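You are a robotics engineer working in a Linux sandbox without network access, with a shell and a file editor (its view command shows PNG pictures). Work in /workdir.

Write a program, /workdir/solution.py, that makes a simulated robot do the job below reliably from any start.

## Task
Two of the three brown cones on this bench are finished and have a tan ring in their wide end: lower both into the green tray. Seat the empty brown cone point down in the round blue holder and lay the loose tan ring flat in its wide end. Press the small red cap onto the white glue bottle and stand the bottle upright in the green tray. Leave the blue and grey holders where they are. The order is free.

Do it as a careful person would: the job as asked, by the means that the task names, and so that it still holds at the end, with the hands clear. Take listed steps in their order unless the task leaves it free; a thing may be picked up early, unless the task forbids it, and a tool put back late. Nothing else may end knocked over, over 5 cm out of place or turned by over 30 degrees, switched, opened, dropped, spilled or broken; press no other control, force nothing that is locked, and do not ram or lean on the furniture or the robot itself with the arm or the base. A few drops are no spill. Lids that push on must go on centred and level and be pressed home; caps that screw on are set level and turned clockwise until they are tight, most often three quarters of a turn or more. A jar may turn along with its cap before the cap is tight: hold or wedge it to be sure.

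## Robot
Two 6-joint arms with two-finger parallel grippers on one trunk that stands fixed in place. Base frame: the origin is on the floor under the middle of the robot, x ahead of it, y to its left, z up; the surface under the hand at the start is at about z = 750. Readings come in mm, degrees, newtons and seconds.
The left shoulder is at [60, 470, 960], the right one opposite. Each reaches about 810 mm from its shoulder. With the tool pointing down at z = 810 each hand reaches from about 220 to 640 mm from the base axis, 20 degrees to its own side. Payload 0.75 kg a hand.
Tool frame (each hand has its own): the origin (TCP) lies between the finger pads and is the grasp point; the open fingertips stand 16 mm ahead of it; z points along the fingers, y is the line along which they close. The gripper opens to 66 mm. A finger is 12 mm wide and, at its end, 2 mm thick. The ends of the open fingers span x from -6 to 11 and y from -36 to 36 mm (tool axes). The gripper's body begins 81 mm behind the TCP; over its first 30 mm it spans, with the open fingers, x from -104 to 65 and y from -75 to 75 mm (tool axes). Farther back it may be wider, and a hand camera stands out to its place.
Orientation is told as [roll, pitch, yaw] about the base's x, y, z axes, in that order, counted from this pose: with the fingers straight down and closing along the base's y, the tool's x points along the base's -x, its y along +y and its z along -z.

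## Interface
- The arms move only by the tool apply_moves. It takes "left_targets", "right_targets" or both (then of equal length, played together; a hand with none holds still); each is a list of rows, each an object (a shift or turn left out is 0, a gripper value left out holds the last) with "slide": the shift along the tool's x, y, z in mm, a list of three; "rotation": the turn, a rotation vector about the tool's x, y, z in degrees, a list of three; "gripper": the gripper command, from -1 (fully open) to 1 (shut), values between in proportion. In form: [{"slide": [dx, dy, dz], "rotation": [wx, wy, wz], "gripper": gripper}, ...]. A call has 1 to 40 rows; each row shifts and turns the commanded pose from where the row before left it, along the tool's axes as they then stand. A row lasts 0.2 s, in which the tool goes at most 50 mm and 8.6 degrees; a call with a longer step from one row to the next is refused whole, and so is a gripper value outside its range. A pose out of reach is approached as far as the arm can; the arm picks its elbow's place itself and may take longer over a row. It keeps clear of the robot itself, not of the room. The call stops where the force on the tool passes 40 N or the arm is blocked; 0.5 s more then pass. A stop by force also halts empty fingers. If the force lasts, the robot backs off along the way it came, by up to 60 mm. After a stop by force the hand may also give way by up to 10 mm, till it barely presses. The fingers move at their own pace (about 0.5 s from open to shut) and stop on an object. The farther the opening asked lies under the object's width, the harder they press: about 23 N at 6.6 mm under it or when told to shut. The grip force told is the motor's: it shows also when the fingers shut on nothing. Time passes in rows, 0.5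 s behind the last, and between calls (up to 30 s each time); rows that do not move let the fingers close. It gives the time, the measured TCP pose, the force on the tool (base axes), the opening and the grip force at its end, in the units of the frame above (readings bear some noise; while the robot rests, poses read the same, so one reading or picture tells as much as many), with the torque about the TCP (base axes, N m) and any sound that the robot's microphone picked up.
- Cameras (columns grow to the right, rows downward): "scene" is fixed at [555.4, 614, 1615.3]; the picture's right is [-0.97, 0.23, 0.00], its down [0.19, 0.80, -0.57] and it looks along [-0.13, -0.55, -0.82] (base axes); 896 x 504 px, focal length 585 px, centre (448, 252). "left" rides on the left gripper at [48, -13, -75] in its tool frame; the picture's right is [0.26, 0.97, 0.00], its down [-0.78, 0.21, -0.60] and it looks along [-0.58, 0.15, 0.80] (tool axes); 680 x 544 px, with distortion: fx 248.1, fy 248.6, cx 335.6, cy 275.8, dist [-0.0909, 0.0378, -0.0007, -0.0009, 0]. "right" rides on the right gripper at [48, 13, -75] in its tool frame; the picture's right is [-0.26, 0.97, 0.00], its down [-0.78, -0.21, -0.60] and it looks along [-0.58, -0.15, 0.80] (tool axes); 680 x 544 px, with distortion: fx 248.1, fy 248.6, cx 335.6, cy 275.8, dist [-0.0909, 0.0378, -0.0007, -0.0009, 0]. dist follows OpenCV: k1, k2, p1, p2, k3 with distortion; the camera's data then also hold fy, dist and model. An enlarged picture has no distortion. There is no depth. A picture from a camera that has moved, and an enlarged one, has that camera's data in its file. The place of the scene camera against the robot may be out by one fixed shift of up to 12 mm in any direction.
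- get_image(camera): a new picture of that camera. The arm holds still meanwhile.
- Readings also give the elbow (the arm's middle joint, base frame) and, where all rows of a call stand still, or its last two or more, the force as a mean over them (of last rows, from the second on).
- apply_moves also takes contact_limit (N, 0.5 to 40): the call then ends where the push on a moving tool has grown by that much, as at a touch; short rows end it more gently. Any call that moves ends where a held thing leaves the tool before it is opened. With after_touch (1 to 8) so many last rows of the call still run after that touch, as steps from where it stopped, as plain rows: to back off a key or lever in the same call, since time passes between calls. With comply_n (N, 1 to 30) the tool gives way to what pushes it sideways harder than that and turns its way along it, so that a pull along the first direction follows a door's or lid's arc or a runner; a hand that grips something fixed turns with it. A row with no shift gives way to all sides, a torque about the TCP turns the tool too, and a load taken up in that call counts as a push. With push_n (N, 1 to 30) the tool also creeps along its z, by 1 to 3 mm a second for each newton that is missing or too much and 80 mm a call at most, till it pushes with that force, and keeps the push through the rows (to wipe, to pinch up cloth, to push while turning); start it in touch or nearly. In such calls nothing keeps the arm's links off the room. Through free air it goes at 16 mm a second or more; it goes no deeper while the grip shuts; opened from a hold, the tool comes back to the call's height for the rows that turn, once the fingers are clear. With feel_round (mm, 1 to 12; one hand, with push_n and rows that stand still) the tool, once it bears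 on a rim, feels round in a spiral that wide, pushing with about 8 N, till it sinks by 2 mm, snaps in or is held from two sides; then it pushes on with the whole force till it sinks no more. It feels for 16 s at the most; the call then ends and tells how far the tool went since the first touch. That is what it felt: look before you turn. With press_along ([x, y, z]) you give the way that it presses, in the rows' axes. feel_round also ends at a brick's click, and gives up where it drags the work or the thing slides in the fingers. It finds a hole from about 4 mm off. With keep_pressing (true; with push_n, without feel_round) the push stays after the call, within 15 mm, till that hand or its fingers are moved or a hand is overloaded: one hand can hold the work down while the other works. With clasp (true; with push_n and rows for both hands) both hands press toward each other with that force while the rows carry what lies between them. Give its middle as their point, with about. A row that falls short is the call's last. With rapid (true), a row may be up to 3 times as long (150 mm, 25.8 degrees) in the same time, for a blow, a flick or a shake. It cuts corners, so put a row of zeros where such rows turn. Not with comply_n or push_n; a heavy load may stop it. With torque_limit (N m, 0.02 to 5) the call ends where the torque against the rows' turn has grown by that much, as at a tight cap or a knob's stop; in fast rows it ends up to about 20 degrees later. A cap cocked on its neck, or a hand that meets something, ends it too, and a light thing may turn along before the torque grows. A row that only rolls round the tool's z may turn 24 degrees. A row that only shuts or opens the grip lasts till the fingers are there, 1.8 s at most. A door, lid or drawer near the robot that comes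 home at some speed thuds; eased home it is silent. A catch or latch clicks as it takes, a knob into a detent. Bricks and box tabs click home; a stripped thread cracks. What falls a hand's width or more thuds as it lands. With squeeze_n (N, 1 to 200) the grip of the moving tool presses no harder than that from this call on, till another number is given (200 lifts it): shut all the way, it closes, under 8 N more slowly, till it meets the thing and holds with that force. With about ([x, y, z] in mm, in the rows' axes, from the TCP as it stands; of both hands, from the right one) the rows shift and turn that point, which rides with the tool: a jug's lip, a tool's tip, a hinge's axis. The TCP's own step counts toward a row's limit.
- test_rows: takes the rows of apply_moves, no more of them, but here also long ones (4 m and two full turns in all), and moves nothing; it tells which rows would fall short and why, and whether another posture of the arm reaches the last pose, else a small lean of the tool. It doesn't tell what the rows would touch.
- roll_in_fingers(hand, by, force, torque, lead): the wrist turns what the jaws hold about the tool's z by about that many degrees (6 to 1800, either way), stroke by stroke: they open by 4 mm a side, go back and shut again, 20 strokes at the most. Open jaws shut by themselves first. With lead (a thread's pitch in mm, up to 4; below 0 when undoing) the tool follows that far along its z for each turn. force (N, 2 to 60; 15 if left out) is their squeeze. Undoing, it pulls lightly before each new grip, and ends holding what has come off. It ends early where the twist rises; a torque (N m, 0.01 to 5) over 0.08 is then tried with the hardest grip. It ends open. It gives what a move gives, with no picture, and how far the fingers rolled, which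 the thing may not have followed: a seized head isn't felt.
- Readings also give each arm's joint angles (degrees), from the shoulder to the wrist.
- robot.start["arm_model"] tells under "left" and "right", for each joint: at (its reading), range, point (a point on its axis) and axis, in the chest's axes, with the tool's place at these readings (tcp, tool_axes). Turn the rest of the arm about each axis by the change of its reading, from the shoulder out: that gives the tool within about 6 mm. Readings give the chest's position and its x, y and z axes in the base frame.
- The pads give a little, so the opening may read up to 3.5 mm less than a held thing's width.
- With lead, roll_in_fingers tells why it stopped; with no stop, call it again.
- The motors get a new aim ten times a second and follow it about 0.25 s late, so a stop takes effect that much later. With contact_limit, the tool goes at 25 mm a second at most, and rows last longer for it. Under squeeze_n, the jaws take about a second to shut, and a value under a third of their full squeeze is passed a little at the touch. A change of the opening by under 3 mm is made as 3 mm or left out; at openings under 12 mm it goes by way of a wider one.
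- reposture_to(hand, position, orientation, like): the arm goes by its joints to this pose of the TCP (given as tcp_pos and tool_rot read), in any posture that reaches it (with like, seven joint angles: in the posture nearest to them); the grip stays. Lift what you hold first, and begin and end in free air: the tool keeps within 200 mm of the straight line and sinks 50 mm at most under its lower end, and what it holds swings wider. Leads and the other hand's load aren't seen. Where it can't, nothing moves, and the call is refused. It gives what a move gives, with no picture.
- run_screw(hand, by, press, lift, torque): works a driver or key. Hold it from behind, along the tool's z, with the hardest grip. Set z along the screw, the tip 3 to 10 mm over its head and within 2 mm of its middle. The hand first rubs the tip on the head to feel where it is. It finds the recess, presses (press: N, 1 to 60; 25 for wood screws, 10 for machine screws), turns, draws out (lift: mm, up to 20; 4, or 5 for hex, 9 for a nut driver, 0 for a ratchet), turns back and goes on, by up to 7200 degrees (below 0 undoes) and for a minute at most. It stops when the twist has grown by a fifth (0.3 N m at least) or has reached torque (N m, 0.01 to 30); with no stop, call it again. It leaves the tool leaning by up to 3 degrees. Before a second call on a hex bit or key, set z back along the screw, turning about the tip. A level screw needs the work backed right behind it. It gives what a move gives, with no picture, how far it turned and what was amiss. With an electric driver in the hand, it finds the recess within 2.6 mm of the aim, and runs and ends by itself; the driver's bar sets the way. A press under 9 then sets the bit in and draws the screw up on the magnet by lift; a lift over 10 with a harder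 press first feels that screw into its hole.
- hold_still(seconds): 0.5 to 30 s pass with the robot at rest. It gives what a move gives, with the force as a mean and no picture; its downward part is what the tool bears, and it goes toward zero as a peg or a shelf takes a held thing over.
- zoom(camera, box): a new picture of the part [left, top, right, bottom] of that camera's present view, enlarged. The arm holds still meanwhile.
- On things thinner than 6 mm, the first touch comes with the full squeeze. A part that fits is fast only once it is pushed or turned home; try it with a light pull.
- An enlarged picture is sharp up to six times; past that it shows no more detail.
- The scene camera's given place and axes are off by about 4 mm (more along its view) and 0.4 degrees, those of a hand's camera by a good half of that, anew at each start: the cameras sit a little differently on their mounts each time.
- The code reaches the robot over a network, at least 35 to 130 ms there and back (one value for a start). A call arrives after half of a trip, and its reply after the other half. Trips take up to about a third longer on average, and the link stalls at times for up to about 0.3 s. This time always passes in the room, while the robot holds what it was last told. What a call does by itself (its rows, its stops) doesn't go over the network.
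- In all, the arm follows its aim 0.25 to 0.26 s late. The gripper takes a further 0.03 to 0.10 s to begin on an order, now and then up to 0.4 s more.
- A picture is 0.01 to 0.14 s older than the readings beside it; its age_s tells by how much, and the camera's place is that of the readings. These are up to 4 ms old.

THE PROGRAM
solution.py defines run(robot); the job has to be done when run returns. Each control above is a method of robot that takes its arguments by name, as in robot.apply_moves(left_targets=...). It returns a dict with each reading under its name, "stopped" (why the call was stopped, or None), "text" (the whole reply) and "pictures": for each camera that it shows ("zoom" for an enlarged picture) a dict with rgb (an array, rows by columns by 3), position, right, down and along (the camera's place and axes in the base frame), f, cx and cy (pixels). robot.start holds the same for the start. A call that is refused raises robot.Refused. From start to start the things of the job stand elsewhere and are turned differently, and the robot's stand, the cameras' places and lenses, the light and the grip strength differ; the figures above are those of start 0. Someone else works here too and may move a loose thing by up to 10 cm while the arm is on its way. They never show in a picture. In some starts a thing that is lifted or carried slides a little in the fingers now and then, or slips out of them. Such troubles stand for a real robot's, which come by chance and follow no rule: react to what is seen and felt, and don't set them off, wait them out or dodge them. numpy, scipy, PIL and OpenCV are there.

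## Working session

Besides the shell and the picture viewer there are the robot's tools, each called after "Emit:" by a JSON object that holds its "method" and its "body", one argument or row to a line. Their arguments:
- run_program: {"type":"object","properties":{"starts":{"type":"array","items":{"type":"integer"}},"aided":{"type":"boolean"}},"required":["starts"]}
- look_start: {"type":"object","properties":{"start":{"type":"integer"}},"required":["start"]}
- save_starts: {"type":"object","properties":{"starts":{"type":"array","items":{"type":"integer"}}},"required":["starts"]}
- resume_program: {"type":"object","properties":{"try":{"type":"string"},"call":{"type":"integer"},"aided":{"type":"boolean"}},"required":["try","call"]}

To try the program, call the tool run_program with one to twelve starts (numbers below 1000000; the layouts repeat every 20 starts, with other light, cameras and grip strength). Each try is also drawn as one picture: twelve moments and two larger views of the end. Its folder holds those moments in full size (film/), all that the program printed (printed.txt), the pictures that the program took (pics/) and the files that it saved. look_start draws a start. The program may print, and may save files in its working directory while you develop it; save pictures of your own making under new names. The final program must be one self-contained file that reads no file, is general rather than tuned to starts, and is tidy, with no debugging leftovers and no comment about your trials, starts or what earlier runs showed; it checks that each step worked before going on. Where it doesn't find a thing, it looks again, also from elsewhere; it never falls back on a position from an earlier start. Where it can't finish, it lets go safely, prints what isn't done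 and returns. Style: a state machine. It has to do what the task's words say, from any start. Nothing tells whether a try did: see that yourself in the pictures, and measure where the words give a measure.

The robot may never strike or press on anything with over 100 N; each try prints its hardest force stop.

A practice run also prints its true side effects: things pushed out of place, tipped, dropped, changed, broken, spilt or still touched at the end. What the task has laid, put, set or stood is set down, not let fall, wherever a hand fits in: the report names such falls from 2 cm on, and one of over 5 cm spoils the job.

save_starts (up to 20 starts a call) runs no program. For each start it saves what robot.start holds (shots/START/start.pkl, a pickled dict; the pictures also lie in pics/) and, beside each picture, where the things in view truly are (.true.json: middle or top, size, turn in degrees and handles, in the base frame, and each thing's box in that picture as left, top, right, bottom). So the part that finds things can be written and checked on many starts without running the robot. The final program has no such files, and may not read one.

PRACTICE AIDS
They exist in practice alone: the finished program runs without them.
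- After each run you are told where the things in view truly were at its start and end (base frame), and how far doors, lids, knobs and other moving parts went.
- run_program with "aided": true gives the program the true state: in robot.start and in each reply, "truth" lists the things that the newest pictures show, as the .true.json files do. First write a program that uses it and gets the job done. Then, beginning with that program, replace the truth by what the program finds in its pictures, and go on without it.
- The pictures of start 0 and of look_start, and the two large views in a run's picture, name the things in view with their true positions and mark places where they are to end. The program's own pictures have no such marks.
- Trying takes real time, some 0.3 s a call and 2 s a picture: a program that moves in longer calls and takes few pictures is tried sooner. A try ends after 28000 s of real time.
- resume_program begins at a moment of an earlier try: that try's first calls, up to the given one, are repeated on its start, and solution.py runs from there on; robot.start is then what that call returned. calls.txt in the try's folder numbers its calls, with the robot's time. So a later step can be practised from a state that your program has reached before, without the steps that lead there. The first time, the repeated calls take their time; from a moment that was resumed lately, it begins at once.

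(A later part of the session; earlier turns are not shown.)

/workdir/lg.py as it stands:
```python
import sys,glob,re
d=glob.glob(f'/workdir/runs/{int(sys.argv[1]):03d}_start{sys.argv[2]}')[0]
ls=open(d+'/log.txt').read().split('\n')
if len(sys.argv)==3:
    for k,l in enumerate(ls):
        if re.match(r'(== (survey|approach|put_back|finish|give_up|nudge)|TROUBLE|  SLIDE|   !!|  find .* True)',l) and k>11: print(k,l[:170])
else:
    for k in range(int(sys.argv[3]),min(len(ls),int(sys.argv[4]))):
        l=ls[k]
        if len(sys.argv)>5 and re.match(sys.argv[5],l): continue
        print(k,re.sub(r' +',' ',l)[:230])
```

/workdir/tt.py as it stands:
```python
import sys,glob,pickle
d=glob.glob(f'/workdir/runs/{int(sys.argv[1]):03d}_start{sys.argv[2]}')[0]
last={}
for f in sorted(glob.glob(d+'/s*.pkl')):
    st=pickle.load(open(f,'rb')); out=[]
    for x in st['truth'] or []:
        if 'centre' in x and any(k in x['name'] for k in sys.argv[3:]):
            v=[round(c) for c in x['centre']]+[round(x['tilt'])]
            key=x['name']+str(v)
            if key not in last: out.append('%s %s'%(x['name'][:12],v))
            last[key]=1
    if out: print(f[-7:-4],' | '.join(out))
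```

```bash
cd /workdir && python lg.py 023 1321 25 140 'errors' | cut -c1-230; python tt.py 23 1321 finished brown | head -30
```

```text
25  way first cone left 6.9 [-14. 23. 131. 94. -60. -27.]
26 == approach first cone call 10 t 29.8 real 62
27  grip 66.0 -> 65.9 0.0
28  look 4 left 0.5s tray 0.1 1.00 e[ 1 -1 0] t0/0 | blue 0.8 0.99 | firs 0.6 0.92 e[ 1 -1 -1] t0/0 
29  errors [ 0.4 -0.3 0.2 -1.7 -0.7 -4.1 0.3 0.6 -0.2] in tool [11.8 3.7 92.2] axis [-88. -1. -47.] doubt 1.2
30  move [356.2 226.1 856.7] calls 17..17 miss 2.3 [-1.3 0.9 -1.5 0.4 0.2 0. ] F [-3.5 -0.1 -2.5]
31  move [356.1 189.4 837.8] calls 18..18 miss 0.9 [-0.2 -0.1 -0.9 0.2 0.1 -0.1] F [ 0.7 -0.5 -3.7]
32  look 5 left 0.1s tray 0.0 0.00 e[ 1 -1 0] t0/0 | blue 0.8 0.97 | firs 0.7 0.96 e[ 1 -1 -1] t0/0 
33  errors [ 0.4 -0.1 0.2 -1.8 -0.7 -4. 0. 0.8 -0.1] in tool [10.5 0.6 53.5] axis [-88. -0. -47.] doubt 0.9
34  move [356.1 159.4 822.4] calls 20..22 miss 0.3 [-0.2 0.1 -0. 0.2 0.1 0. ] F [-2.1 0.4 -0.8]
35  look 6 left 0.1s tray 0.0 0.00 e[ 1 -2 0] t0/0 | blue 0.7 0.86 | firs 0.7 0.95 e[ 1 -1 -1] t0/0 
36  errors [ 0.3 -0.1 0.2 -1.8 -0.7 -3.9 -0.2 1. 0.1] in tool [11.4 0.6 20.7] axis [-88. -0. -47.] doubt 0.7
37 == grip first cone call 23 t 55.1 real 98
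38  grip 0 -> 53.2 21.9
39  move [355.6 159.7 882.3] calls 25..25 miss 1.3 [ 0.5 0.5 -0.9 0.4 -0. -0.1] F [ 2.1 -1.2 -2.2]
40  move [488.9 50.7 874.7] calls 27..27 miss 2.5 [-1.2 -0.1 -2.1 0.3 0.1 -0.3] F [-0.3 0.7 -1.2]
41 FAULT ('first cone', 'tray')
42  grip 66.0 -> 65.9 0.1
43  grip 0 -> 65.2 20.9
44 == recover first cone call 29 t 68.2 real 120
45  grip 0 -> 65.2 20.3
46 == carry first cone call 30 t 69.2 real 122
47  SLIDE [ 0.6 -0.1 10.2] [ 2.2 -15.4 -2.3]
48  look 7 left 0.3s tray 0.2 0.73 e[ 2 -2 0] t0/0 | grey 0.1 0.98 | firs 1.0 0.42 e[13 -6 13] t21/15 
49  errors [ 0.7 -0.2 0.3 -1.7 -0.4 -3.2 -2. -0.3 0.2] in tool [12.2 -0.3 31.7] axis [-71. 4. -70.] doubt 1.9
50  way first cone left 3.7 [ -42. 45. 66. 4. 36. -127.]
51 == lower first cone call 34 t 83.5 real 147
52  look 8 left 0.3s tray 0.3 1.00 e[ 2 -1 0] t0/0 | empt 0.2 1.00 | firs 1.0 0.50 e[ -7 12 -13] t70/97 
53  errors [ 0.8 -0.1 0.2 -1.8 -0.8 -3.6 -2.8 -0.9 -0. ] in tool [12. -0.3 31.2] axis [-71. 4. -70.] doubt 1.5
54  move [543.7 43.1 863.3] calls 36..36 miss 0.8 [-0.2 -0.7 -0.2 0. 0.1 -0.1] F [ 8. -6.7 -0.6]
55  move [543.7 43.1 813.3] calls 37..37 miss 0.7 [-0.1 -0.6 0. -0. -0.1 -0.1] F [ 2.1 -2.1 -2.3]
56  look 9 left 0.2s tray 0.2 1.00 e[ 2 -1 0] t0/0 | firs 1.0 0.51 e[ -6 12 -13] t70/97 
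57  errors [ 0.8 -0. 0.2 -1.8 -0.8 -3.6 -2.8 -0.9 -0. ] in tool [12.1 -0.3 31.1] axis [-71. 4. -70.] doubt 1.5
58  move [543.6 43.3 798.1] calls 39..43 miss 6.5 [ 1.9 -1.8 5.8 -0.3 -0.4 0. ] F [ 1. -0.8 1.3]
59 == release first cone call 43 t 96.9 real 170
60  grip 66.0 -> 65.9 0.1
61 == check first cone call 44 t 98.0 real 172
62  move [511.2 69.3 863.3] calls 45..45 miss 3.4 [-1.4 -0.3 -3. 0.1 0.1 -0.1] F [ 4. -4. -1.1]
63  find first cone False 1.0s
64  look 10 left 1.3s tray 0.3 0.82 e[ 2 -2 0] t0/0 | empt 0.4 1.00 | firs 1.0 0.25 e[ 18 -32 -56] t71/61 
65  errors [ 0.8 -0. 0.3 -1.7 -0.7 -3.6 -2.2 -0.9 -0.3] in tool [ 10.5 0.5 111.1] axis [-71. 4. -70.] doubt 8.4
66  look 11 scene 0.3s tray 0.7 0.96 e[3 0 0] t0/0 | blue 1.0 0.99 | cap 1.0 0.99 | empt 0.1 0.99 | firs 0.6 0.59 e[ -6 -34 -56] t71/61 
67 == survey first cone call 47 t 101.1 real 183
68  find first cone False 0.3s
69  look 12 scene 0.6s tray 1.0 0.97 e[ 3 -1 0] t0/0 | blue 1.0 0.99 | grey 0.6 0.91 | ring 1.0 0.85 | cap 1.0 1.00 | bott 1.0 0.44 | empt 1.0 1.00 | seco 0.7 1.00 | firs 1.0 0.00 e[ -77 -230 -28] t71/0 
70  find first cone False 7.8s
71  find first cone False 0.2s
72  look 13 scene 0.5s tray 1.0 0.96 e[ 3 0 -1] t0/0 | blue 1.0 0.99 | cap 1.0 1.00 | bott 0.8 0.67 | firs 1.0 0.00 e[ -77 -230 -28] t71/0 | empt 0.1 1.00 
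73  find first cone False 1.5s
74  find first cone False 2.6s
75  look 14 left 3.3s tray 0.8 0.57 e[3 0 0] t0/0 | grey 0.7 0.75 | firs 1.0 0.00 e[ 60 -40 -166] t71/17 | empt 0.7 1.00 | seco 0.3 0.97 
76  errors [ 0.7 -0.1 0.2 -1.4 -0.9 -3.8 -0.6 -0.5 -0.2] in tool [ 6.4 0.7 224.4] axis [ 75. 13. -65.] doubt 0.9
77  find first cone False 6.1s
78  find first cone False 0.7s
79  look 15 scene 0.9s tray 0.8 1.00 e[ 3 0 -1] t0/0 | bott 0.2 0.41 | firs 1.0 0.00 e[ 60 -40 -167] t71/18 | empt 0.2 0.99 
80  find first cone False 1.7s
81  find first cone False 0.4s
82  look 16 right 0.7s tray 0.6 0.97 e[ 3 0 -1] t0/0 | ring 0.1 0.86 | firs 0.7 0.00 e[ -77 -229 -28] t71/0 | empt 0.5 0.87 
83  errors [-0.4 0.1 -0.1 2.2 -1.3 2.1 0.3 -4.8 0.5] in tool [ 67.2 76.5 220.2] axis [-22. 95. -23.] doubt 1.3
84  find first cone False 3.8s
85  find first cone False 0.3s
86  look 17 scene 0.7s tray 0.6 0.94 e[ 3 0 -1] t0/0 | blue 1.0 0.99 | grey 0.6 0.67 | cap 1.0 1.00 | bott 1.0 0.69 | firs 1.0 0.00 e[ -77 -229 -28] t71/0 
87  find first cone False 1.1s
88  find first cone False 0.8s
89  look 18 right 1.7s tray 0.8 0.90 e[ 3 0 -1] t0/0 | blue 0.7 0.98 | grey 0.2 0.71 | cap 1.0 0.97 | bott 0.9 0.84 | firs 1.0 0.00 e[ -77 -230 -28] t71/0 | empt 1.0 0.81 | seco 0.2 0.99 
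90  errors [-0.4 -0.1 -0.4 2. -0.7 2.3 0.6 -4. -0.2] in tool [-75.4 -77.5 250.3] axis [-33. 92. -21.] doubt 1.2
91  find first cone False 5.1s
92  find first cone False 0.6s
93  look 19 scene 1.0s tray 0.6 0.98 e[ 3 0 -1] t0/0 | blue 1.0 1.00 | cap 1.0 1.00 | firs 1.0 0.00 e[ -77 -230 -28] t71/0 | empt 1.0 0.94 
94  find first cone True 1.7s 0.57 [418.2 320.2 798.7] e[-192 72 0] t0/0
95  look 20 left 0.2s tray 0.3 0.50 e[ 3 0 -1] t0/0 | firs 0.0 0.00 e[-192 72 0] t0/0 | empt 1.0 0.80 
96  errors [ 0.7 -0.1 0.2 -1.6 -1. -3.8 -0.2 -0.1 0.2] in tool [227.4 15.1 103.3] axis [-36. -0. -93.] doubt 1.7
97  find first cone False 3.4s
98  look 21 scene 0.1s tray 0.1 0.44 e[ 3 0 -1] t0/0 | blue 0.5 1.00 | firs 0.9 0.43 e[-192 72 0] t0/0 | empt 1.0 0.97 
99  find first cone False 1.4s
100  find first cone False 0.9s
101  find empty cone True 0.9s 0.58 [504.7 356.5 798.7] e[-105 109 0] t0/0
102  look 22 left 2.3s tray 0.3 0.67 e[ 2 0 -1] t0/0 | blue 1.0 1.00 | ring 0.8 0.50 | cap 0.9 1.00 | bott 0.2 0.34 | firs 0.9 0.26 e[ 69 -19 -133] t0/20 | empt 1.0 0.48 MOVED ['empty cone']
103  errors [ 0.7 -0.1 0.2 -1.6 -1. -3.9 -0.7 -0.1 0.5] in tool [ -5.3 -1.2 194.3] axis [-36. -0. -93.] doubt 1.1
104  find first cone False 7.8s
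105  find empty cone False 1.3s
106  find first cone False 1.4s
107  look 23 scene 1.5s tray 0.4 0.99 e[ 2 0 -1] t0/0 | blue 1.0 0.99 | cap 1.0 1.00 | firs 0.9 0.42 e[ 70 -20 -133] t0/20 
108  find first cone True 0.2s 0.90 [611.8 247.7 798.7] e[2 0 0] t0/0
109  find empty cone False 0.2s
110  find first cone False 1.2s
111  look 24 left 1.7s tray 0.1 1.00 e[ 2 0 -1] t0/0 | ring 0.6 0.91 | firs 0.6 0.18 e[2 0 0] t0/0 | empt 1.0 0.29 
112  errors [ 0.6 -0.2 0.3 -1.7 -1.2 -3.8 -0.5 0.1 0.1] in tool [-127. -78.7 245.6] axis [-37. -0. -93.] doubt 1.2
113  find first cone False 6.1s
114  find empty cone False 1.1s
115  find ring False 0.6s
116  look 25 scene 0.8s tray 0.7 0.99 e[ 2 0 -1] t0/0 | blue 0.6 1.00 | ring 0.9 0.14 | cap 1.0 1.00 | firs 1.0 0.98 e[2 0 0] t0/0 
117  find first cone False 0.0s
118  find empty cone False 0.3s
119  find ring False 1.0s
120  look 26 left 0.2s tray 0.1 1.00 e[ 2 0 -1] t0/0 | firs 1.0 0.92 e[2 0 0] t0/0 | empt 0.3 0.00 
121  errors [ 0.6 -0.1 0.3 -1.7 -1.1 -3.9 -0.3 0.2 0.2] in tool [ 1.9 -154.8 193.4] axis [-37. 0. -93.] doubt 1.3
122  find first cone False 0.0s
123  find empty cone False 0.3s
124  find ring False 1.0s
125  look 27 scene 0.1s tray 0.3 0.98 e[ 2 0 -1] t0/0 | blue 0.2 0.99 | cap 1.0 1.00 | firs 0.4 0.97 e[2 0 0] t0/0 
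126  find empty cone False 0.1s
127  find ring False 0.3s
128  find first cone False 2.5s
129  find empty cone False 1.1s
130  look 28 left 4.2s tray 0.1 1.00 e[ 2 0 -1] t0/0 | blue 0.5 1.00 | ring 1.0 0.87 | firs 0.5 0.13 e[2 0 0] t0/0 | empt 1.0 0.07 
131  errors [ 0.6 -0.2 0.3 -1.6 -1.1 -3.9 -0.3 0.1 0.2] in tool [-206.8 -114.8 274.1] axis [-37. 0. -93.] doubt 1.3
132  find first cone False 3.6s
133  find empty cone False 3.5s
134  find ring False 0.0s
135  look 29 scene 0.1s tray 0.3 0.99 e[ 2 0 -1] t0/0 | blue 1.0 1.00 | cap 1.0 1.00 | firs 1.0 0.98 e[2 0 0] t0/0 
136  find first cone False 0.0s
137  find empty cone False 1.1s
138  find ring False 0.2s
139  find empty cone False 1.8s
001 finished con [355, 148, 804, 0] | finished con [400, -192, 804, 0] | brown cone [610, 248, 799, 0]
007 finished con [493, 46, 833, 15]
008 finished con [562, 9, 852, 97]
009 finished con [562, 8, 805, 97]
010 finished con [539, 52, 827, 61]
012 finished con [181, 227, 1002, 24]
013 finished con [181, 228, 1002, 24]
014 finished con [473, 58, 937, 17]
015 finished con [473, 58, 938, 18]
016 finished con [177, 235, 1002, 34]
017 finished con [177, 236, 1002, 34]
019 finished con [177, 237, 1002, 34]
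020 finished con [568, 221, 933, 19]
021 finished con [568, 221, 934, 19]
022 finished con [349, 339, 932, 20]
023 finished con [348, 340, 932, 20]
024 finished con [431, 366, 934, 20]
025 finished con [432, 366, 935, 20]
026 finished con [564, 400, 934, 20]
027 finished con [565, 400, 934, 20]
028 finished con [348, 406, 933, 20]
029 finished con [346, 406, 932, 20]
030 finished con [354, 239, 932, 20]
031 finished con [355, 238, 933, 20]
032 finished con [175, 237, 1001, 36]
033 finished con [175, 237, 1002, 36]
034 finished con [175, 237, 1003, 36]
038 finished con [175, 237, 1004, 36]
039 finished con [557, 192, 811, 32] | brown cone [617, 272, 768, 71]
040 finished con [556, 191, 812, 34] | brown cone [617, 273, 768, 71]
```

```bash
cd /workdir && python lg.py 023 1333 38 125 'errors' | cut -c1-200; python tt.py 23 1333 finished | head -30
```

```text
38  errors [-1.4 0.2 -0.3 3.8 0.4 -1.2 1.6 -3.4 -0.4] in tool [12.3 -0.4 54. ] axis [-88. -0. -47.] doubt 0.8
39  move [406.5 -22.7 822.6] calls 24..24 miss 1.0 [-0.9 0.3 -0.3 -0.3 0.1 0. ] F [-3.1 -3.2 0.9]
40  look 8 right 0.1s tray 0.0 0.00 e[ 2 -1 0] t0/0 | blue 0.7 0.96 | cap 0.2 0.94 | empt 0.4 0.84 | firs 0.6 0.99 e[ 1 -1 -1] t0/0 
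41  errors [-1.3 0.1 -0.3 3.8 0.5 -1.1 2. -3.7 -0.8] in tool [11.9 -0.9 20. ] axis [-88. 0. -47.] doubt 0.7
42 == grip first cone call 25 t 59.6 real 104
43  grip 0 -> 54.9 33.0
44  move [406. -21.8 883. ] calls 27..27 miss 0.8 [ 0. -0.4 -0.5 -0.2 -0. 0.3] F [ 6. 4.8 -2.6]
45  move [ 652.1 -161.7 875. ] calls 31..31 miss 6.6 [-0.1 0.4 -6.4 -0.2 0.5 -0.1] F [-10.4 -10.5 -1.9]
46 FAULT ('first cone', 'tray')
47  grip 66.0 -> 66.1 0.2
48  grip 0 -> 65.2 32.6
49 == recover first cone call 33 t 79.4 real 137
50  grip 0 -> 65.2 32.0
51 == carry first cone call 34 t 80.4 real 138
52  look 9 right 0.3s tray 0.3 0.88 e[ 2 -1 0] t0/0 | firs 1.0 0.06 e[ 5 0 23] t11/11 
53  errors [-1.3 0.1 -0.4 3.3 0.6 -0.8 1.9 -4. -1.1] in tool [12.4 0. 20. ] axis [-88. -0. -47.] doubt 3.4
54  way first cone right 7.0 [ 35. 53. 54. -28. 35. -55.]
55 == lower first cone call 36 t 89.4 real 155
56  SLIDE [ 1.2 -0. 14.9] [ 2.5 -14. -2.7]
57  look 10 right 0.2s tray 0.3 0.66 e[ 2 -1 0] t0/0 | firs 1.0 0.39 e[ -7 17 -10] t63/82 
58  errors [-1. 0. -0.4 3.6 0.9 -0.7 2.3 -4.5 -1.3] in tool [13.6 -0.1 35. ] axis [-74. 6. -67.] doubt 2.5
59 TROUBLE the first cone has slid in the fingers
60 == recover first cone call 37 t 89.4 real 157
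61  grip 0 -> 65.2 32.6
62 == carry first cone call 38 t 90.8 real 159
63  look 11 right 0.2s tray 0.3 0.65 e[ 2 -1 0] t0/0 | firs 1.0 0.38 e[ -7 17 -10] t63/82 
64  errors [-1. 0. -0.4 3.6 0.9 -0.7 2.3 -4.6 -1.3] in tool [13.4 0. 34.2] axis [-73. 6. -69.] doubt 2.7
65  way first cone right 4.7 [ 32. 48. 58. 15. 44. -158.]
66 == lower first cone call 40 t 97.9 real 171
67  look 12 right 0.3s tray 0.2 0.57 e[ 1 -1 0] t0/0 | blue 1.0 0.99 | cap 1.0 1.00 | firs 0.9 0.41 e[-15 -3 -16] t68/94 
68  errors [-1. -0.1 -0.3 3.7 1.3 -1. 3.6 -5.1 -1.1] in tool [13.4 -0. 37.4] axis [-70. 5. -71.] doubt 2.6
69  move [ 594.2 -102.8 868.1] calls 42..43 miss 1.4 [ 0.4 1. 0.9 -0.1 -0.3 0.1] F [14.4 8. 0.6]
70  move [ 594.2 -102.8 818.1] calls 44..44 miss 4.1 [-1.1 -3.8 -1. -0.2 0.2 0.3] F [-14.7 -8. -2.2]
71  look 13 right 0.3s tray 0.3 1.00 e[ 1 -1 0] t0/0 | blue 0.8 0.96 | cap 0.5 1.00 | firs 0.9 0.42 e[-14 -2 -18] t68/96 
72  errors [-0.9 -0.1 -0.2 3.7 1.4 -1. 4. -5.3 -1.1] in tool [13.1 -0.1 37.9] axis [-68. 4. -74.] doubt 2.3
73  move [ 593.1 -103.1 802.6] calls 46..48 miss 1.4 [ 0.8 -0.2 1.1 0.1 -0.1 -0.1] F [-0.4 -0.2 0.3]
74 == release first cone call 48 t 109.3 real 193
75  grip 66.0 -> 66.1 0.2
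76 == check first cone call 49 t 110.3 real 194
77  move [ 565.9 -138. 864.2] calls 50..50 miss 2.1 [-1.1 0.8 -1.4 -0.3 0.2 0.3] F [ 3.3 3.1 -2.3]
78  find first cone False 3.1s
79  look 14 right 3.6s tray 0.3 0.62 e[ 1 -1 0] t0/0 | blue 1.0 0.98 | cap 1.0 1.00 | empt 0.3 0.99 | firs 1.0 0.30 e[ 8 37 -82] t71/95 
80  errors [-1. -0.1 -0.2 3.7 1.4 -1. 4.3 -5.5 -1. ] in tool [ 3.2 -4.5 116.8] axis [-68. 4. -73.] doubt 2.3
81  look 15 scene 0.4s tray 0.7 0.71 e[ 1 -2 0] t0/0 | cap 0.5 1.00 | bott 0.6 0.93 | firs 0.1 0.00 e[ 8 37 -82] t71/95 
82 == survey first cone call 52 t 113.3 real 208
83  look 16 scene 0.3s tray 1.0 0.82 e[ 1 -2 0] t0/0 | blue 1.0 1.00 | grey 0.6 0.98 | ring 1.0 0.88 | cap 1.0 0.99 | bott 0.9 0.82 | seco 0.7 0.94 | empt 1.0 0.99 | firs 1.0 0.00 e[ 87 -130 -28] t71/
84  find first cone False 5.6s
85  look 17 scene 0.7s tray 1.0 0.78 e[ 1 -2 0] t0/0 | blue 1.0 1.00 | ring 0.7 0.82 | cap 1.0 1.00 | bott 0.7 0.84 | firs 1.0 0.00 e[ 87 -130 -28] t71/0 | empt 0.8 0.99 
86  find first cone False 3.2s
87  find first cone False 1.3s
88  look 18 right 1.7s tray 0.9 0.67 e[ 1 -2 0] t0/0 | firs 1.0 0.01 e[ 87 -130 -28] t71/0 | empt 1.0 1.00 
89  errors [-1. -0.1 -0.2 3.6 1.2 -0.6 4.3 -5.6 -1.2] in tool [ 10.8 1.4 238.1] axis [ 63. 27. -73.] doubt 2.4
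90  find first cone False 3.6s
91  find first cone False 0.8s
92  look 19 scene 0.9s tray 0.6 0.88 e[ 1 -2 0] t0/0 | blue 1.0 1.00 | cap 1.0 1.00 | firs 1.0 0.00 e[ 87 -130 -28] t71/0 
93  find first cone False 2.4s
94  find first cone False 0.9s
95  look 20 left 1.7s tray 0.9 0.88 e[ 1 -1 0] t0/0 | grey 0.5 0.95 | bott 0.3 0.31 | firs 0.6 0.00 e[ 86 -130 -28] t71/0 | seco 0.3 0.86 | empt 0.8 0.92 
96  errors [-0.1 0.1 -0.1 -0.1 2.3 2.3 8.5 0.3 0.9] in tool [-10.5 -79.8 286.5] axis [ 18. -80. -57.] doubt 2.5
97  find first cone False 3.7s
98  find first cone False 0.3s
99  look 21 scene 0.6s tray 0.8 0.79 e[ 1 -1 0] t0/0 | blue 0.8 1.00 | grey 0.1 0.98 | cap 1.0 1.00 | bott 0.9 0.85 | firs 1.0 0.00 e[ 86 -130 -28] t71/0 | seco 0.7 0.95 | empt 0.1 1.00 
100  find first cone False 1.5s
101  find first cone False 1.0s
102  look 22 right 1.2s tray 0.8 0.35 e[ 1 -1 0] t0/0 | firs 1.0 0.00 e[ 86 -130 -28] t71/0 | empt 0.6 1.00 
103  errors [-0.9 -0.1 -0.2 3.5 1.2 -0.6 4.3 -5.9 -1.2] in tool [-12.8 119.9 235.3] axis [ 75. 11. -65.] doubt 2.4
104  find first cone False 3.9s
105  find first cone True 1.0s 0.85 [ 605.5 -117.7 771.4] e[ 80 -166 -28] t71/0
106  look 23 scene 1.2s tray 0.2 0.93 e[ 1 -1 0] t0/0 | blue 0.7 1.00 | cap 1.0 1.00 | bott 0.3 0.85 | firs 0.5 0.94 e[ 80 -166 -28] t71/0 | empt 0.1 1.00 MOVED ['first cone']
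107  find first cone False 0.2s
108  find first cone False 1.1s
109  look 24 left 1.7s tray 0.8 0.89 e[ 1 -1 0] t0/0 | blue 1.0 0.99 | cap 1.0 0.99 | firs 0.9 0.00 e[ 80 -166 -28] t71/0 | empt 0.9 0.92 
110  errors [-0. 0.1 -0. -0.1 2.3 2.3 8.8 0.5 0.9] in tool [-183.9 76.8 305.6] axis [ 1. 94. -34.] doubt 2.1
111  find first cone False 6.8s
112  find first cone False 0.2s
113  look 25 scene 0.4s tray 0.4 0.78 e[ 1 -1 0] t0/0 | blue 0.7 1.00 | grey 0.4 0.95 | cap 1.0 1.00 | bott 0.9 0.85 | firs 1.0 0.00 e[ 80 -166 -28] t71/0 | seco 0.7 0.97 
114  find first cone False 1.3s
115  find bottle False 3.0s
116  find first cone False 1.6s
117  look 26 right 5.7s tray 0.8 0.30 e[ 1 -1 0] t0/0 | blue 1.0 1.00 | grey 0.7 0.99 | ring 0.7 0.55 | cap 1.0 0.97 | bott 1.0 0.04 | firs 1.0 0.00 e[ 80 -166 -28] t71/0 | seco 0.7 1.00 | empt 0.2 1.
118  errors [-0.9 -0.1 -0.3 3.5 1.2 -0.5 4.3 -5.7 -1. ] in tool [-172.8 -45.6 298. ] axis [-99. 14. 6.] doubt 1.7
119  find first cone False 5.2s
120  find bottle False 6.1s
121  find first cone False 0.6s
122  look 27 scene 0.9s tray 0.7 0.78 e[ 1 -1 0] t0/0 | blue 0.2 1.00 | grey 0.6 0.87 | bott 0.9 0.77 | firs 1.0 0.00 e[ 80 -166 -28] t71/0 | seco 0.7 0.98 
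123  find first cone False 3.3s
124  find bottle False 1.2s
001 finished con [405, -9, 804, 0] | finished con [450, -349, 804, 0]
009 finished con [659, -163, 828, 11]
010 finished con [690, -155, 845, 82]
011 finished con [689, -155, 845, 82]
012 finished con [635, -84, 859, 94]
013 finished con [632, -88, 808, 96]
014 finished con [604, -119, 853, 95]
016 finished con [181, -270, 1017, 63]
018 finished con [516, -157, 940, 37]
019 finished con [517, -157, 941, 37]
020 finished con [182, -270, 1016, 62]
022 finished con [558, -246, 944, 45]
023 finished con [559, -246, 944, 45]
024 finished con [183, -266, 1015, 63]
025 finished con [183, -267, 1015, 63]
026 finished con [351, -260, 942, 45]
027 finished con [351, -260, 941, 45]
028 finished con [546, -415, 939, 45]
029 finished con [547, -415, 939, 45]
030 finished con [183, -268, 1017, 62]
031 finished con [182, -268, 1017, 62]
032 finished con [331, -425, 939, 45]
034 finished con [181, -271, 1018, 62]
035 finished con [181, -270, 1019, 62]
039 finished con [563, -213, 941, 37]
040 finished con [360, -87, 937, 45]
041 finished con [178, -269, 1018, 62]
043 finished con [530, -174, 945, 45]
044 finished con [531, -173, 945, 44]
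045 finished con [346, -156, 938, 45]
```

```bash
cd /workdir && for s in 1342 1347 1354 1366 1373 1385 1390 1428; do echo "=== $s"; awk '/FAULT/{f=1} f' runs/023_start$s/log.txt | grep -E "way |grip 0|SLIDE|TROUBLE|== (grip|put_back|release)|find .* True|errors|move" | awk '/errors/{e=$0; next} /move/{m=$0; next} /== grip|== release/{print m; print e} {print}' | sed 's/errors.*in tool/in tool/; s/  */ /g' | cut -c1-130 | tail -n +3; done; python tt.py 23 1326 finished | head -8
```

```text
=== 1342
 find second cone True 4.2s 0.90 [489. -75. 771.3] e[-5 -4 -1] t71/71
=== 1347
 find second cone True 3.5s 0.88 [ 707.4 -165.8 771.4] e[ 6 -4 -1] t71/71
 way second cone right 41.8 [ 33. 47. 78. -74. 18. 70.]
 move [ 699.4 -155. 780.9] calls 76..76 miss 1.1 [ 0.8 0.7 -0.2 -0.1 0.2 0.1] F [-5.6 -5.2 1.5]
 in tool [ 8. -10.6 9.4] axis [-80. 55. 24.] doubt 1.1
== grip second cone call 77 t 162.7 real 271
 grip 0 -> 37.1 32.6
 SLIDE [-9.4 0. 0.2] [-6.4 1.3 -0.4]
 way second cone right 7.0 [ 37. 51. 63. -53. 44. 53.]
 SLIDE [-1.7 0.1 0.2] [-4.5 1. 2.3]
 move [ 644.7 -174.9 786.4] calls 86..88 miss 1.6 [ 0.4 -1.1 -1. 0.2 -0.1 -0.2] F [10.9 8.3 -5.1]
 in tool [-2.1 0.2 4.8] axis [-82. 6. 57.] doubt 2.3
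== release second cone call 88 t 181.3 real 302
=== 1354
 SLIDE [12.8 -0.1 21.4] [ -0.1 -10.9 -1. ]
 way second cone right 6.5 [ 49. 37. 76. -15. 37. -82.]
 SLIDE [2.7 0.1 7.9] [ 3.6 20.8 -4.2]
TROUBLE the second cone has slid in the fingers
 grip 0 -> 64.8 27.9
 way second cone right 5.9 [ 40. 35. 75. 22. 46. -112.]
 move [480.9 -43.2 827.8] calls 87..87 miss 0.7 [-0.3 0.3 -0.6 -0.1 -0.1 -0. ] F [-0.9 0.6 -1.9]
 in tool [27.6 -0.2 49.5] axis [-99. 11. -13.] doubt 2.0
== release second cone call 87 t 184.5 real 294
=== 1366
 find first cone True 7.7s 0.90 [ 603.9 -234.2 767.4] e[ 0 2 -1] t71/71
 way first cone right 23.0 [18. 36. 82. 20. 43. 23.]
 move [ 603.1 -234.5 785. ] calls 48..48 miss 0.8 [-0.4 -0.4 -0.5 -0.1 0.2 0. ] F [-5. -1.7 -1.7]
 in tool [ 0. -7. 15.9] axis [ 93. 20. -32.] doubt 0.6
== grip first cone call 49 t 120.6 real 221
 grip 0 -> 43.5 22.7
 SLIDE [ 3.8 -0.8 -0.9] [-0.2 -5.2 4.7]
 way first cone right 7.9 [41. 56. 49. -8. 35. 90.]
 move [605.3 -30.7 792.4] calls 58..58 miss 1.1 [ 0.5 -0.7 -0.6 -0.1 -0.2 0.3] F [ 1.2 1.3 -1.8]
 in tool [ 2.8 -1.1 15.5] axis [ 94. 8. -34.] doubt 0.9
== release first cone call 58 t 137.0 real 251
 find first cone True 1.9s 0.60 [694.5 -22.3 771.4] e[ 9 0 -3] t71/69
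 find first cone True 4.0s 0.90 [685. -19.2 771.4] e[ 1 2 -1] t71/71
=== 1373
 find first cone True 3.4s 0.71 [ 655.3 -384.1 767.4] e[ 11 -74 -1] t71/71
 find first cone True 0.9s 0.90 [ 633.8 -324.5 767.4] e[-10 -15 -1] t71/71
 way first cone right 23.3 [ 6. 38. 81. 29. 41. -33.]
 move [ 639.1 -334.7 778.6] calls 52..52 miss 1.2 [ 0.1 -1.1 -0. -0.3 0.1 0.1] F [-14.1 -2.7 0.1]
 in tool [ 7.7 9.2 11.5] axis [-92. -39. -1.] doubt 0.7
== grip first cone call 53 t 123.0 real 226
 grip 0 -> 40.3 33.1
 SLIDE [-6.3 0.4 32.4] [ 2.2 -0.1 7.4]
 way first cone right 2.2 [ 37. 43. 65. -13. 40. 45.]
 move [ 582.6 -130.6 814.2] calls 62..63 miss 1.6 [-0.7 -1.3 -0. -0.2 0.2 -0.1] F [ 0.5 1.7 -0.6]
 in tool [ 3.9 0.4 41.5] axis [-98. -13. 12.] doubt 2.8
== release first cone call 63 t 141.2 real 260
=== 1385
 find ring True 0.5s 0.75 [432.8 240.4 757.6] e[-4 0 0] t0/0
 find empty cone True 2.7s 0.89 [494.5 290.6 767.5] e[-4 1 -1] t71/71
 find ring True 0.4s 0.90 [432.8 240.4 757.7] e[-4 0 0] t0/0
 way empty cone left 13.5 [-23. 23. 101. 1. 48. 165.]
 move [485.7 292.3 774.4] calls 77..77 miss 1.4 [-1.2 0.2 -0.4 -0.3 0.1 0.3] F [-4.7 1.8 -1.6]
 in tool [9.1 0.3 8.3] axis [-88. -0. -48.] doubt 0.7
== grip empty cone call 78 t 164.0 real 286
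 grip 0 -> 52.0 32.6
 way empty cone left 2.5 [-49. 27. 110. 24. -19. -18.]
 move [400. 21.2 815.4] calls 96..100 miss 2.4 [ 0.6 -0.9 2.1 -0.4 -0.3 0.1] F [ 1.2 -0.5 -1.2]
 in tool [ 8.5 -0. 8. ] axis [-88. 0. -48.] doubt 0.9
== release empty cone call 100 t 202.7 real 348
=== 1390
 find empty cone True 5.4s 0.90 [704.3 513.3 767.4] e[-1 1 -1] t71/71
 way empty cone left 112.4 [ 1. 43. 72. 10. 37. -11.]
 move [708.4 513.9 776.2] calls 68..69 miss 1.1 [ 0. -0.7 0.9 -0.1 -0.1 -0. ] F [-9.2 1.1 -0.3]
 in tool [8.8 0.7 5.8] axis [-98. -0. 20.] doubt 0.7
== grip empty cone call 70 t 148.0 real 267
 grip 0 -> 50.4 32.5
== put_back empty cone call 73 t 152.0 real 277
 way empty cone left 12.7 [-22. 39. 72. 4. 70. 23.]
 move [531.1 286. 775. ] calls 85..85 miss 0.2 [ 0. -0.1 0.2 -0.1 -0.1 -0.1] F [ 0. 0.4 -0.8]
 in tool [8.3 0.3 7.8] axis [-95. 0. -32.] doubt 0.6
== grip empty cone call 86 t 179.2 real 320
 grip 0 -> 50.8 32.4
 way empty cone left 2.3 [-21. 35. 104. -67. 83. 141.]
 move [353.4 167.4 814.3] calls 95..99 miss 1.2 [ 0.2 -0.3 1.1 -0.1 0.1 0.1] F [0. 0.4 0.6]
 in tool [8.4 0. 7.6] axis [-94. 0. -33.] doubt 1.0
== release empty cone call 99 t 205.1 real 360
=== 1428
 find second cone True 2.7s 0.90 [ 494.8 -317.5 767.4] e[ 0 2 -1] t71/71
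 way second cone right 20.7 [ 9. 30. 90. 18. 63. -9.]
 move [ 494.9 -318.9 779.9] calls 69..69 miss 0.7 [-0.1 -0.6 -0.3 0.1 -0. -0.2] F [-0.3 -0.1 -2.5]
 in tool [ 0. -1.4 12.6] axis [ 95. -0. -32.] doubt 0.5
== grip second cone call 70 t 144.0 real 252
 grip 0 -> 45.4 26.2
 way second cone right 8.0 [35. 44. 62. 4. 54. 56.]
 move [ 553.7 -113.2 797.2] calls 80..80 miss 1.6 [ 0.2 -1.3 -0.8 -0.2 0.1 -0.2] F [ 5.1 2.1 -2.3]
 in tool [ 1.5 0.9 13.4] axis [ 95. -0. -32.] doubt 0.9
== release second cone call 80 t 161.7 real 281
001 finished con [405, 82, 804, 0] | finished con [450, -258, 804, 0]
007 finished con [603, -33, 833, 33]
008 finished con [647, -79, 846, 82]
009 finished con [647, -80, 796, 82]
010 finished con [608, -85, 826, 63]
011 finished con [607, -83, 824, 60]
012 finished con [164, -244, 1009, 51]
013 finished con [166, -240, 1007, 45]
```

```bash
cd /workdir && ls && wc -l src/*.py && cat build.py && cat ck.py
```

```text
C1.pkl
C2.pkl
D1.pkl
E.pkl
TR.pkl
a1.py
a2.py
am.py
base.py
build.py
c1.py
c2.py
c3.py
c4.py
calib.py
ck.py
clean_v1.py
cov.sh
d1.py
d2.py
d3.py
d4.py
d5.py
d6.py
d7.py
dev_fault.py
dev_log.py
dev_survey.py
dims.py
e1.py
e2.py
e3.py
e4.py
e5.py
ed.py
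f1.py
f2.py
f3.py
f4.py
f5.py
f6.py
lg.py
lib.py
mon.txt
mon2.txt
mont.py
old
p1.py
p2.py
p3.py
pics
pm.py
probe.py
rp.py
runs
shots
solution.py
src
src_v1
start0
t10.py
t11.py
t12.py
t13.py
t14.py
t15.py
t16.py
t17.py
t18.py
t19.py
t20.py
t21.py
t22.py
t23.py
t24.py
t25.py
t26.py
t27.py
t28.py
t30.py
t31.py
t32.py
t33.py
t8.py
t9.py
tab.py
tab2.py
tt.py
unused.py
watchdog.txt
  122 src/a_geometry.py
  239 src/b_shapes.py
  387 src/c_vision.py
  254 src/d_arm.py
  301 src/e_world.py
  290 src/f_plan.py
  368 src/g_job.py
 1961 total
import sys,glob,ast
dev=sys.argv[1:] 
src='\n\n\n'.join(open(f).read().strip('\n') for f in sorted(glob.glob('/workdir/src/[a-y]_*.py')))
src=src.rstrip('\n')+'\n'
if dev:
    src="import os\nos.environ['OPENBLAS_NUM_THREADS']='1'\n"+src+'\n'+open('/workdir/watchdog.txt').read().replace('LIMIT',dev[0])+''.join(open(f).read() for f in dev[1:])
ast.parse(src); open('/workdir/solution.py','w').write(src); print(len(src.split('\n')),'lines')
"""judge runs from the last truth in the logs is not possible unaided; print digest of troubles per start"""
import sys,glob,re
for d in sorted(glob.glob('/workdir/runs/'+sys.argv[1]+'_*'),key=lambda d:int(d.split('start')[1])):
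    try: L=open(d+'/log.txt').read().split('\n')
    except OSError: continue
    ev=[]; state=''
    for n,l in enumerate(L,1):
        if l.startswith('=='): state=' '.join(l.split(' call')[0].split()[1:])
        if l.startswith('TROUBLE'): ev.append('%d T[%s] %s'%(n,state,l[8:60]))
        elif 'SLIDE' in l:
            v=[float(x) for x in re.findall(r'-?\d+\.?\d*',l)]
            if sum(x*x for x in v[:3])>36: ev.append('%d slide[%s] %s'%(n,state,v))
        elif ' find ' in l and 'True' in l and n>12: ev.append('%d re[%s] %s'%(n,state,re.sub(r'True \S+','',l.strip()[5:]).replace('  ',' ')))
        elif 'pop' in l: ev.append('%d POP'%n)
        elif ' move ' in l and float(re.search(r'miss (\S+)',l).group(1))>4.5: ev.append('%d miss[%s] %s'%(n,state,l[l.index('calls'):][:60]))
    print(d.split('_')[-1],'looks',len(glob.glob(d+'/s*.pkl')))
    for e in ev[:14]: print('    ',e)
```

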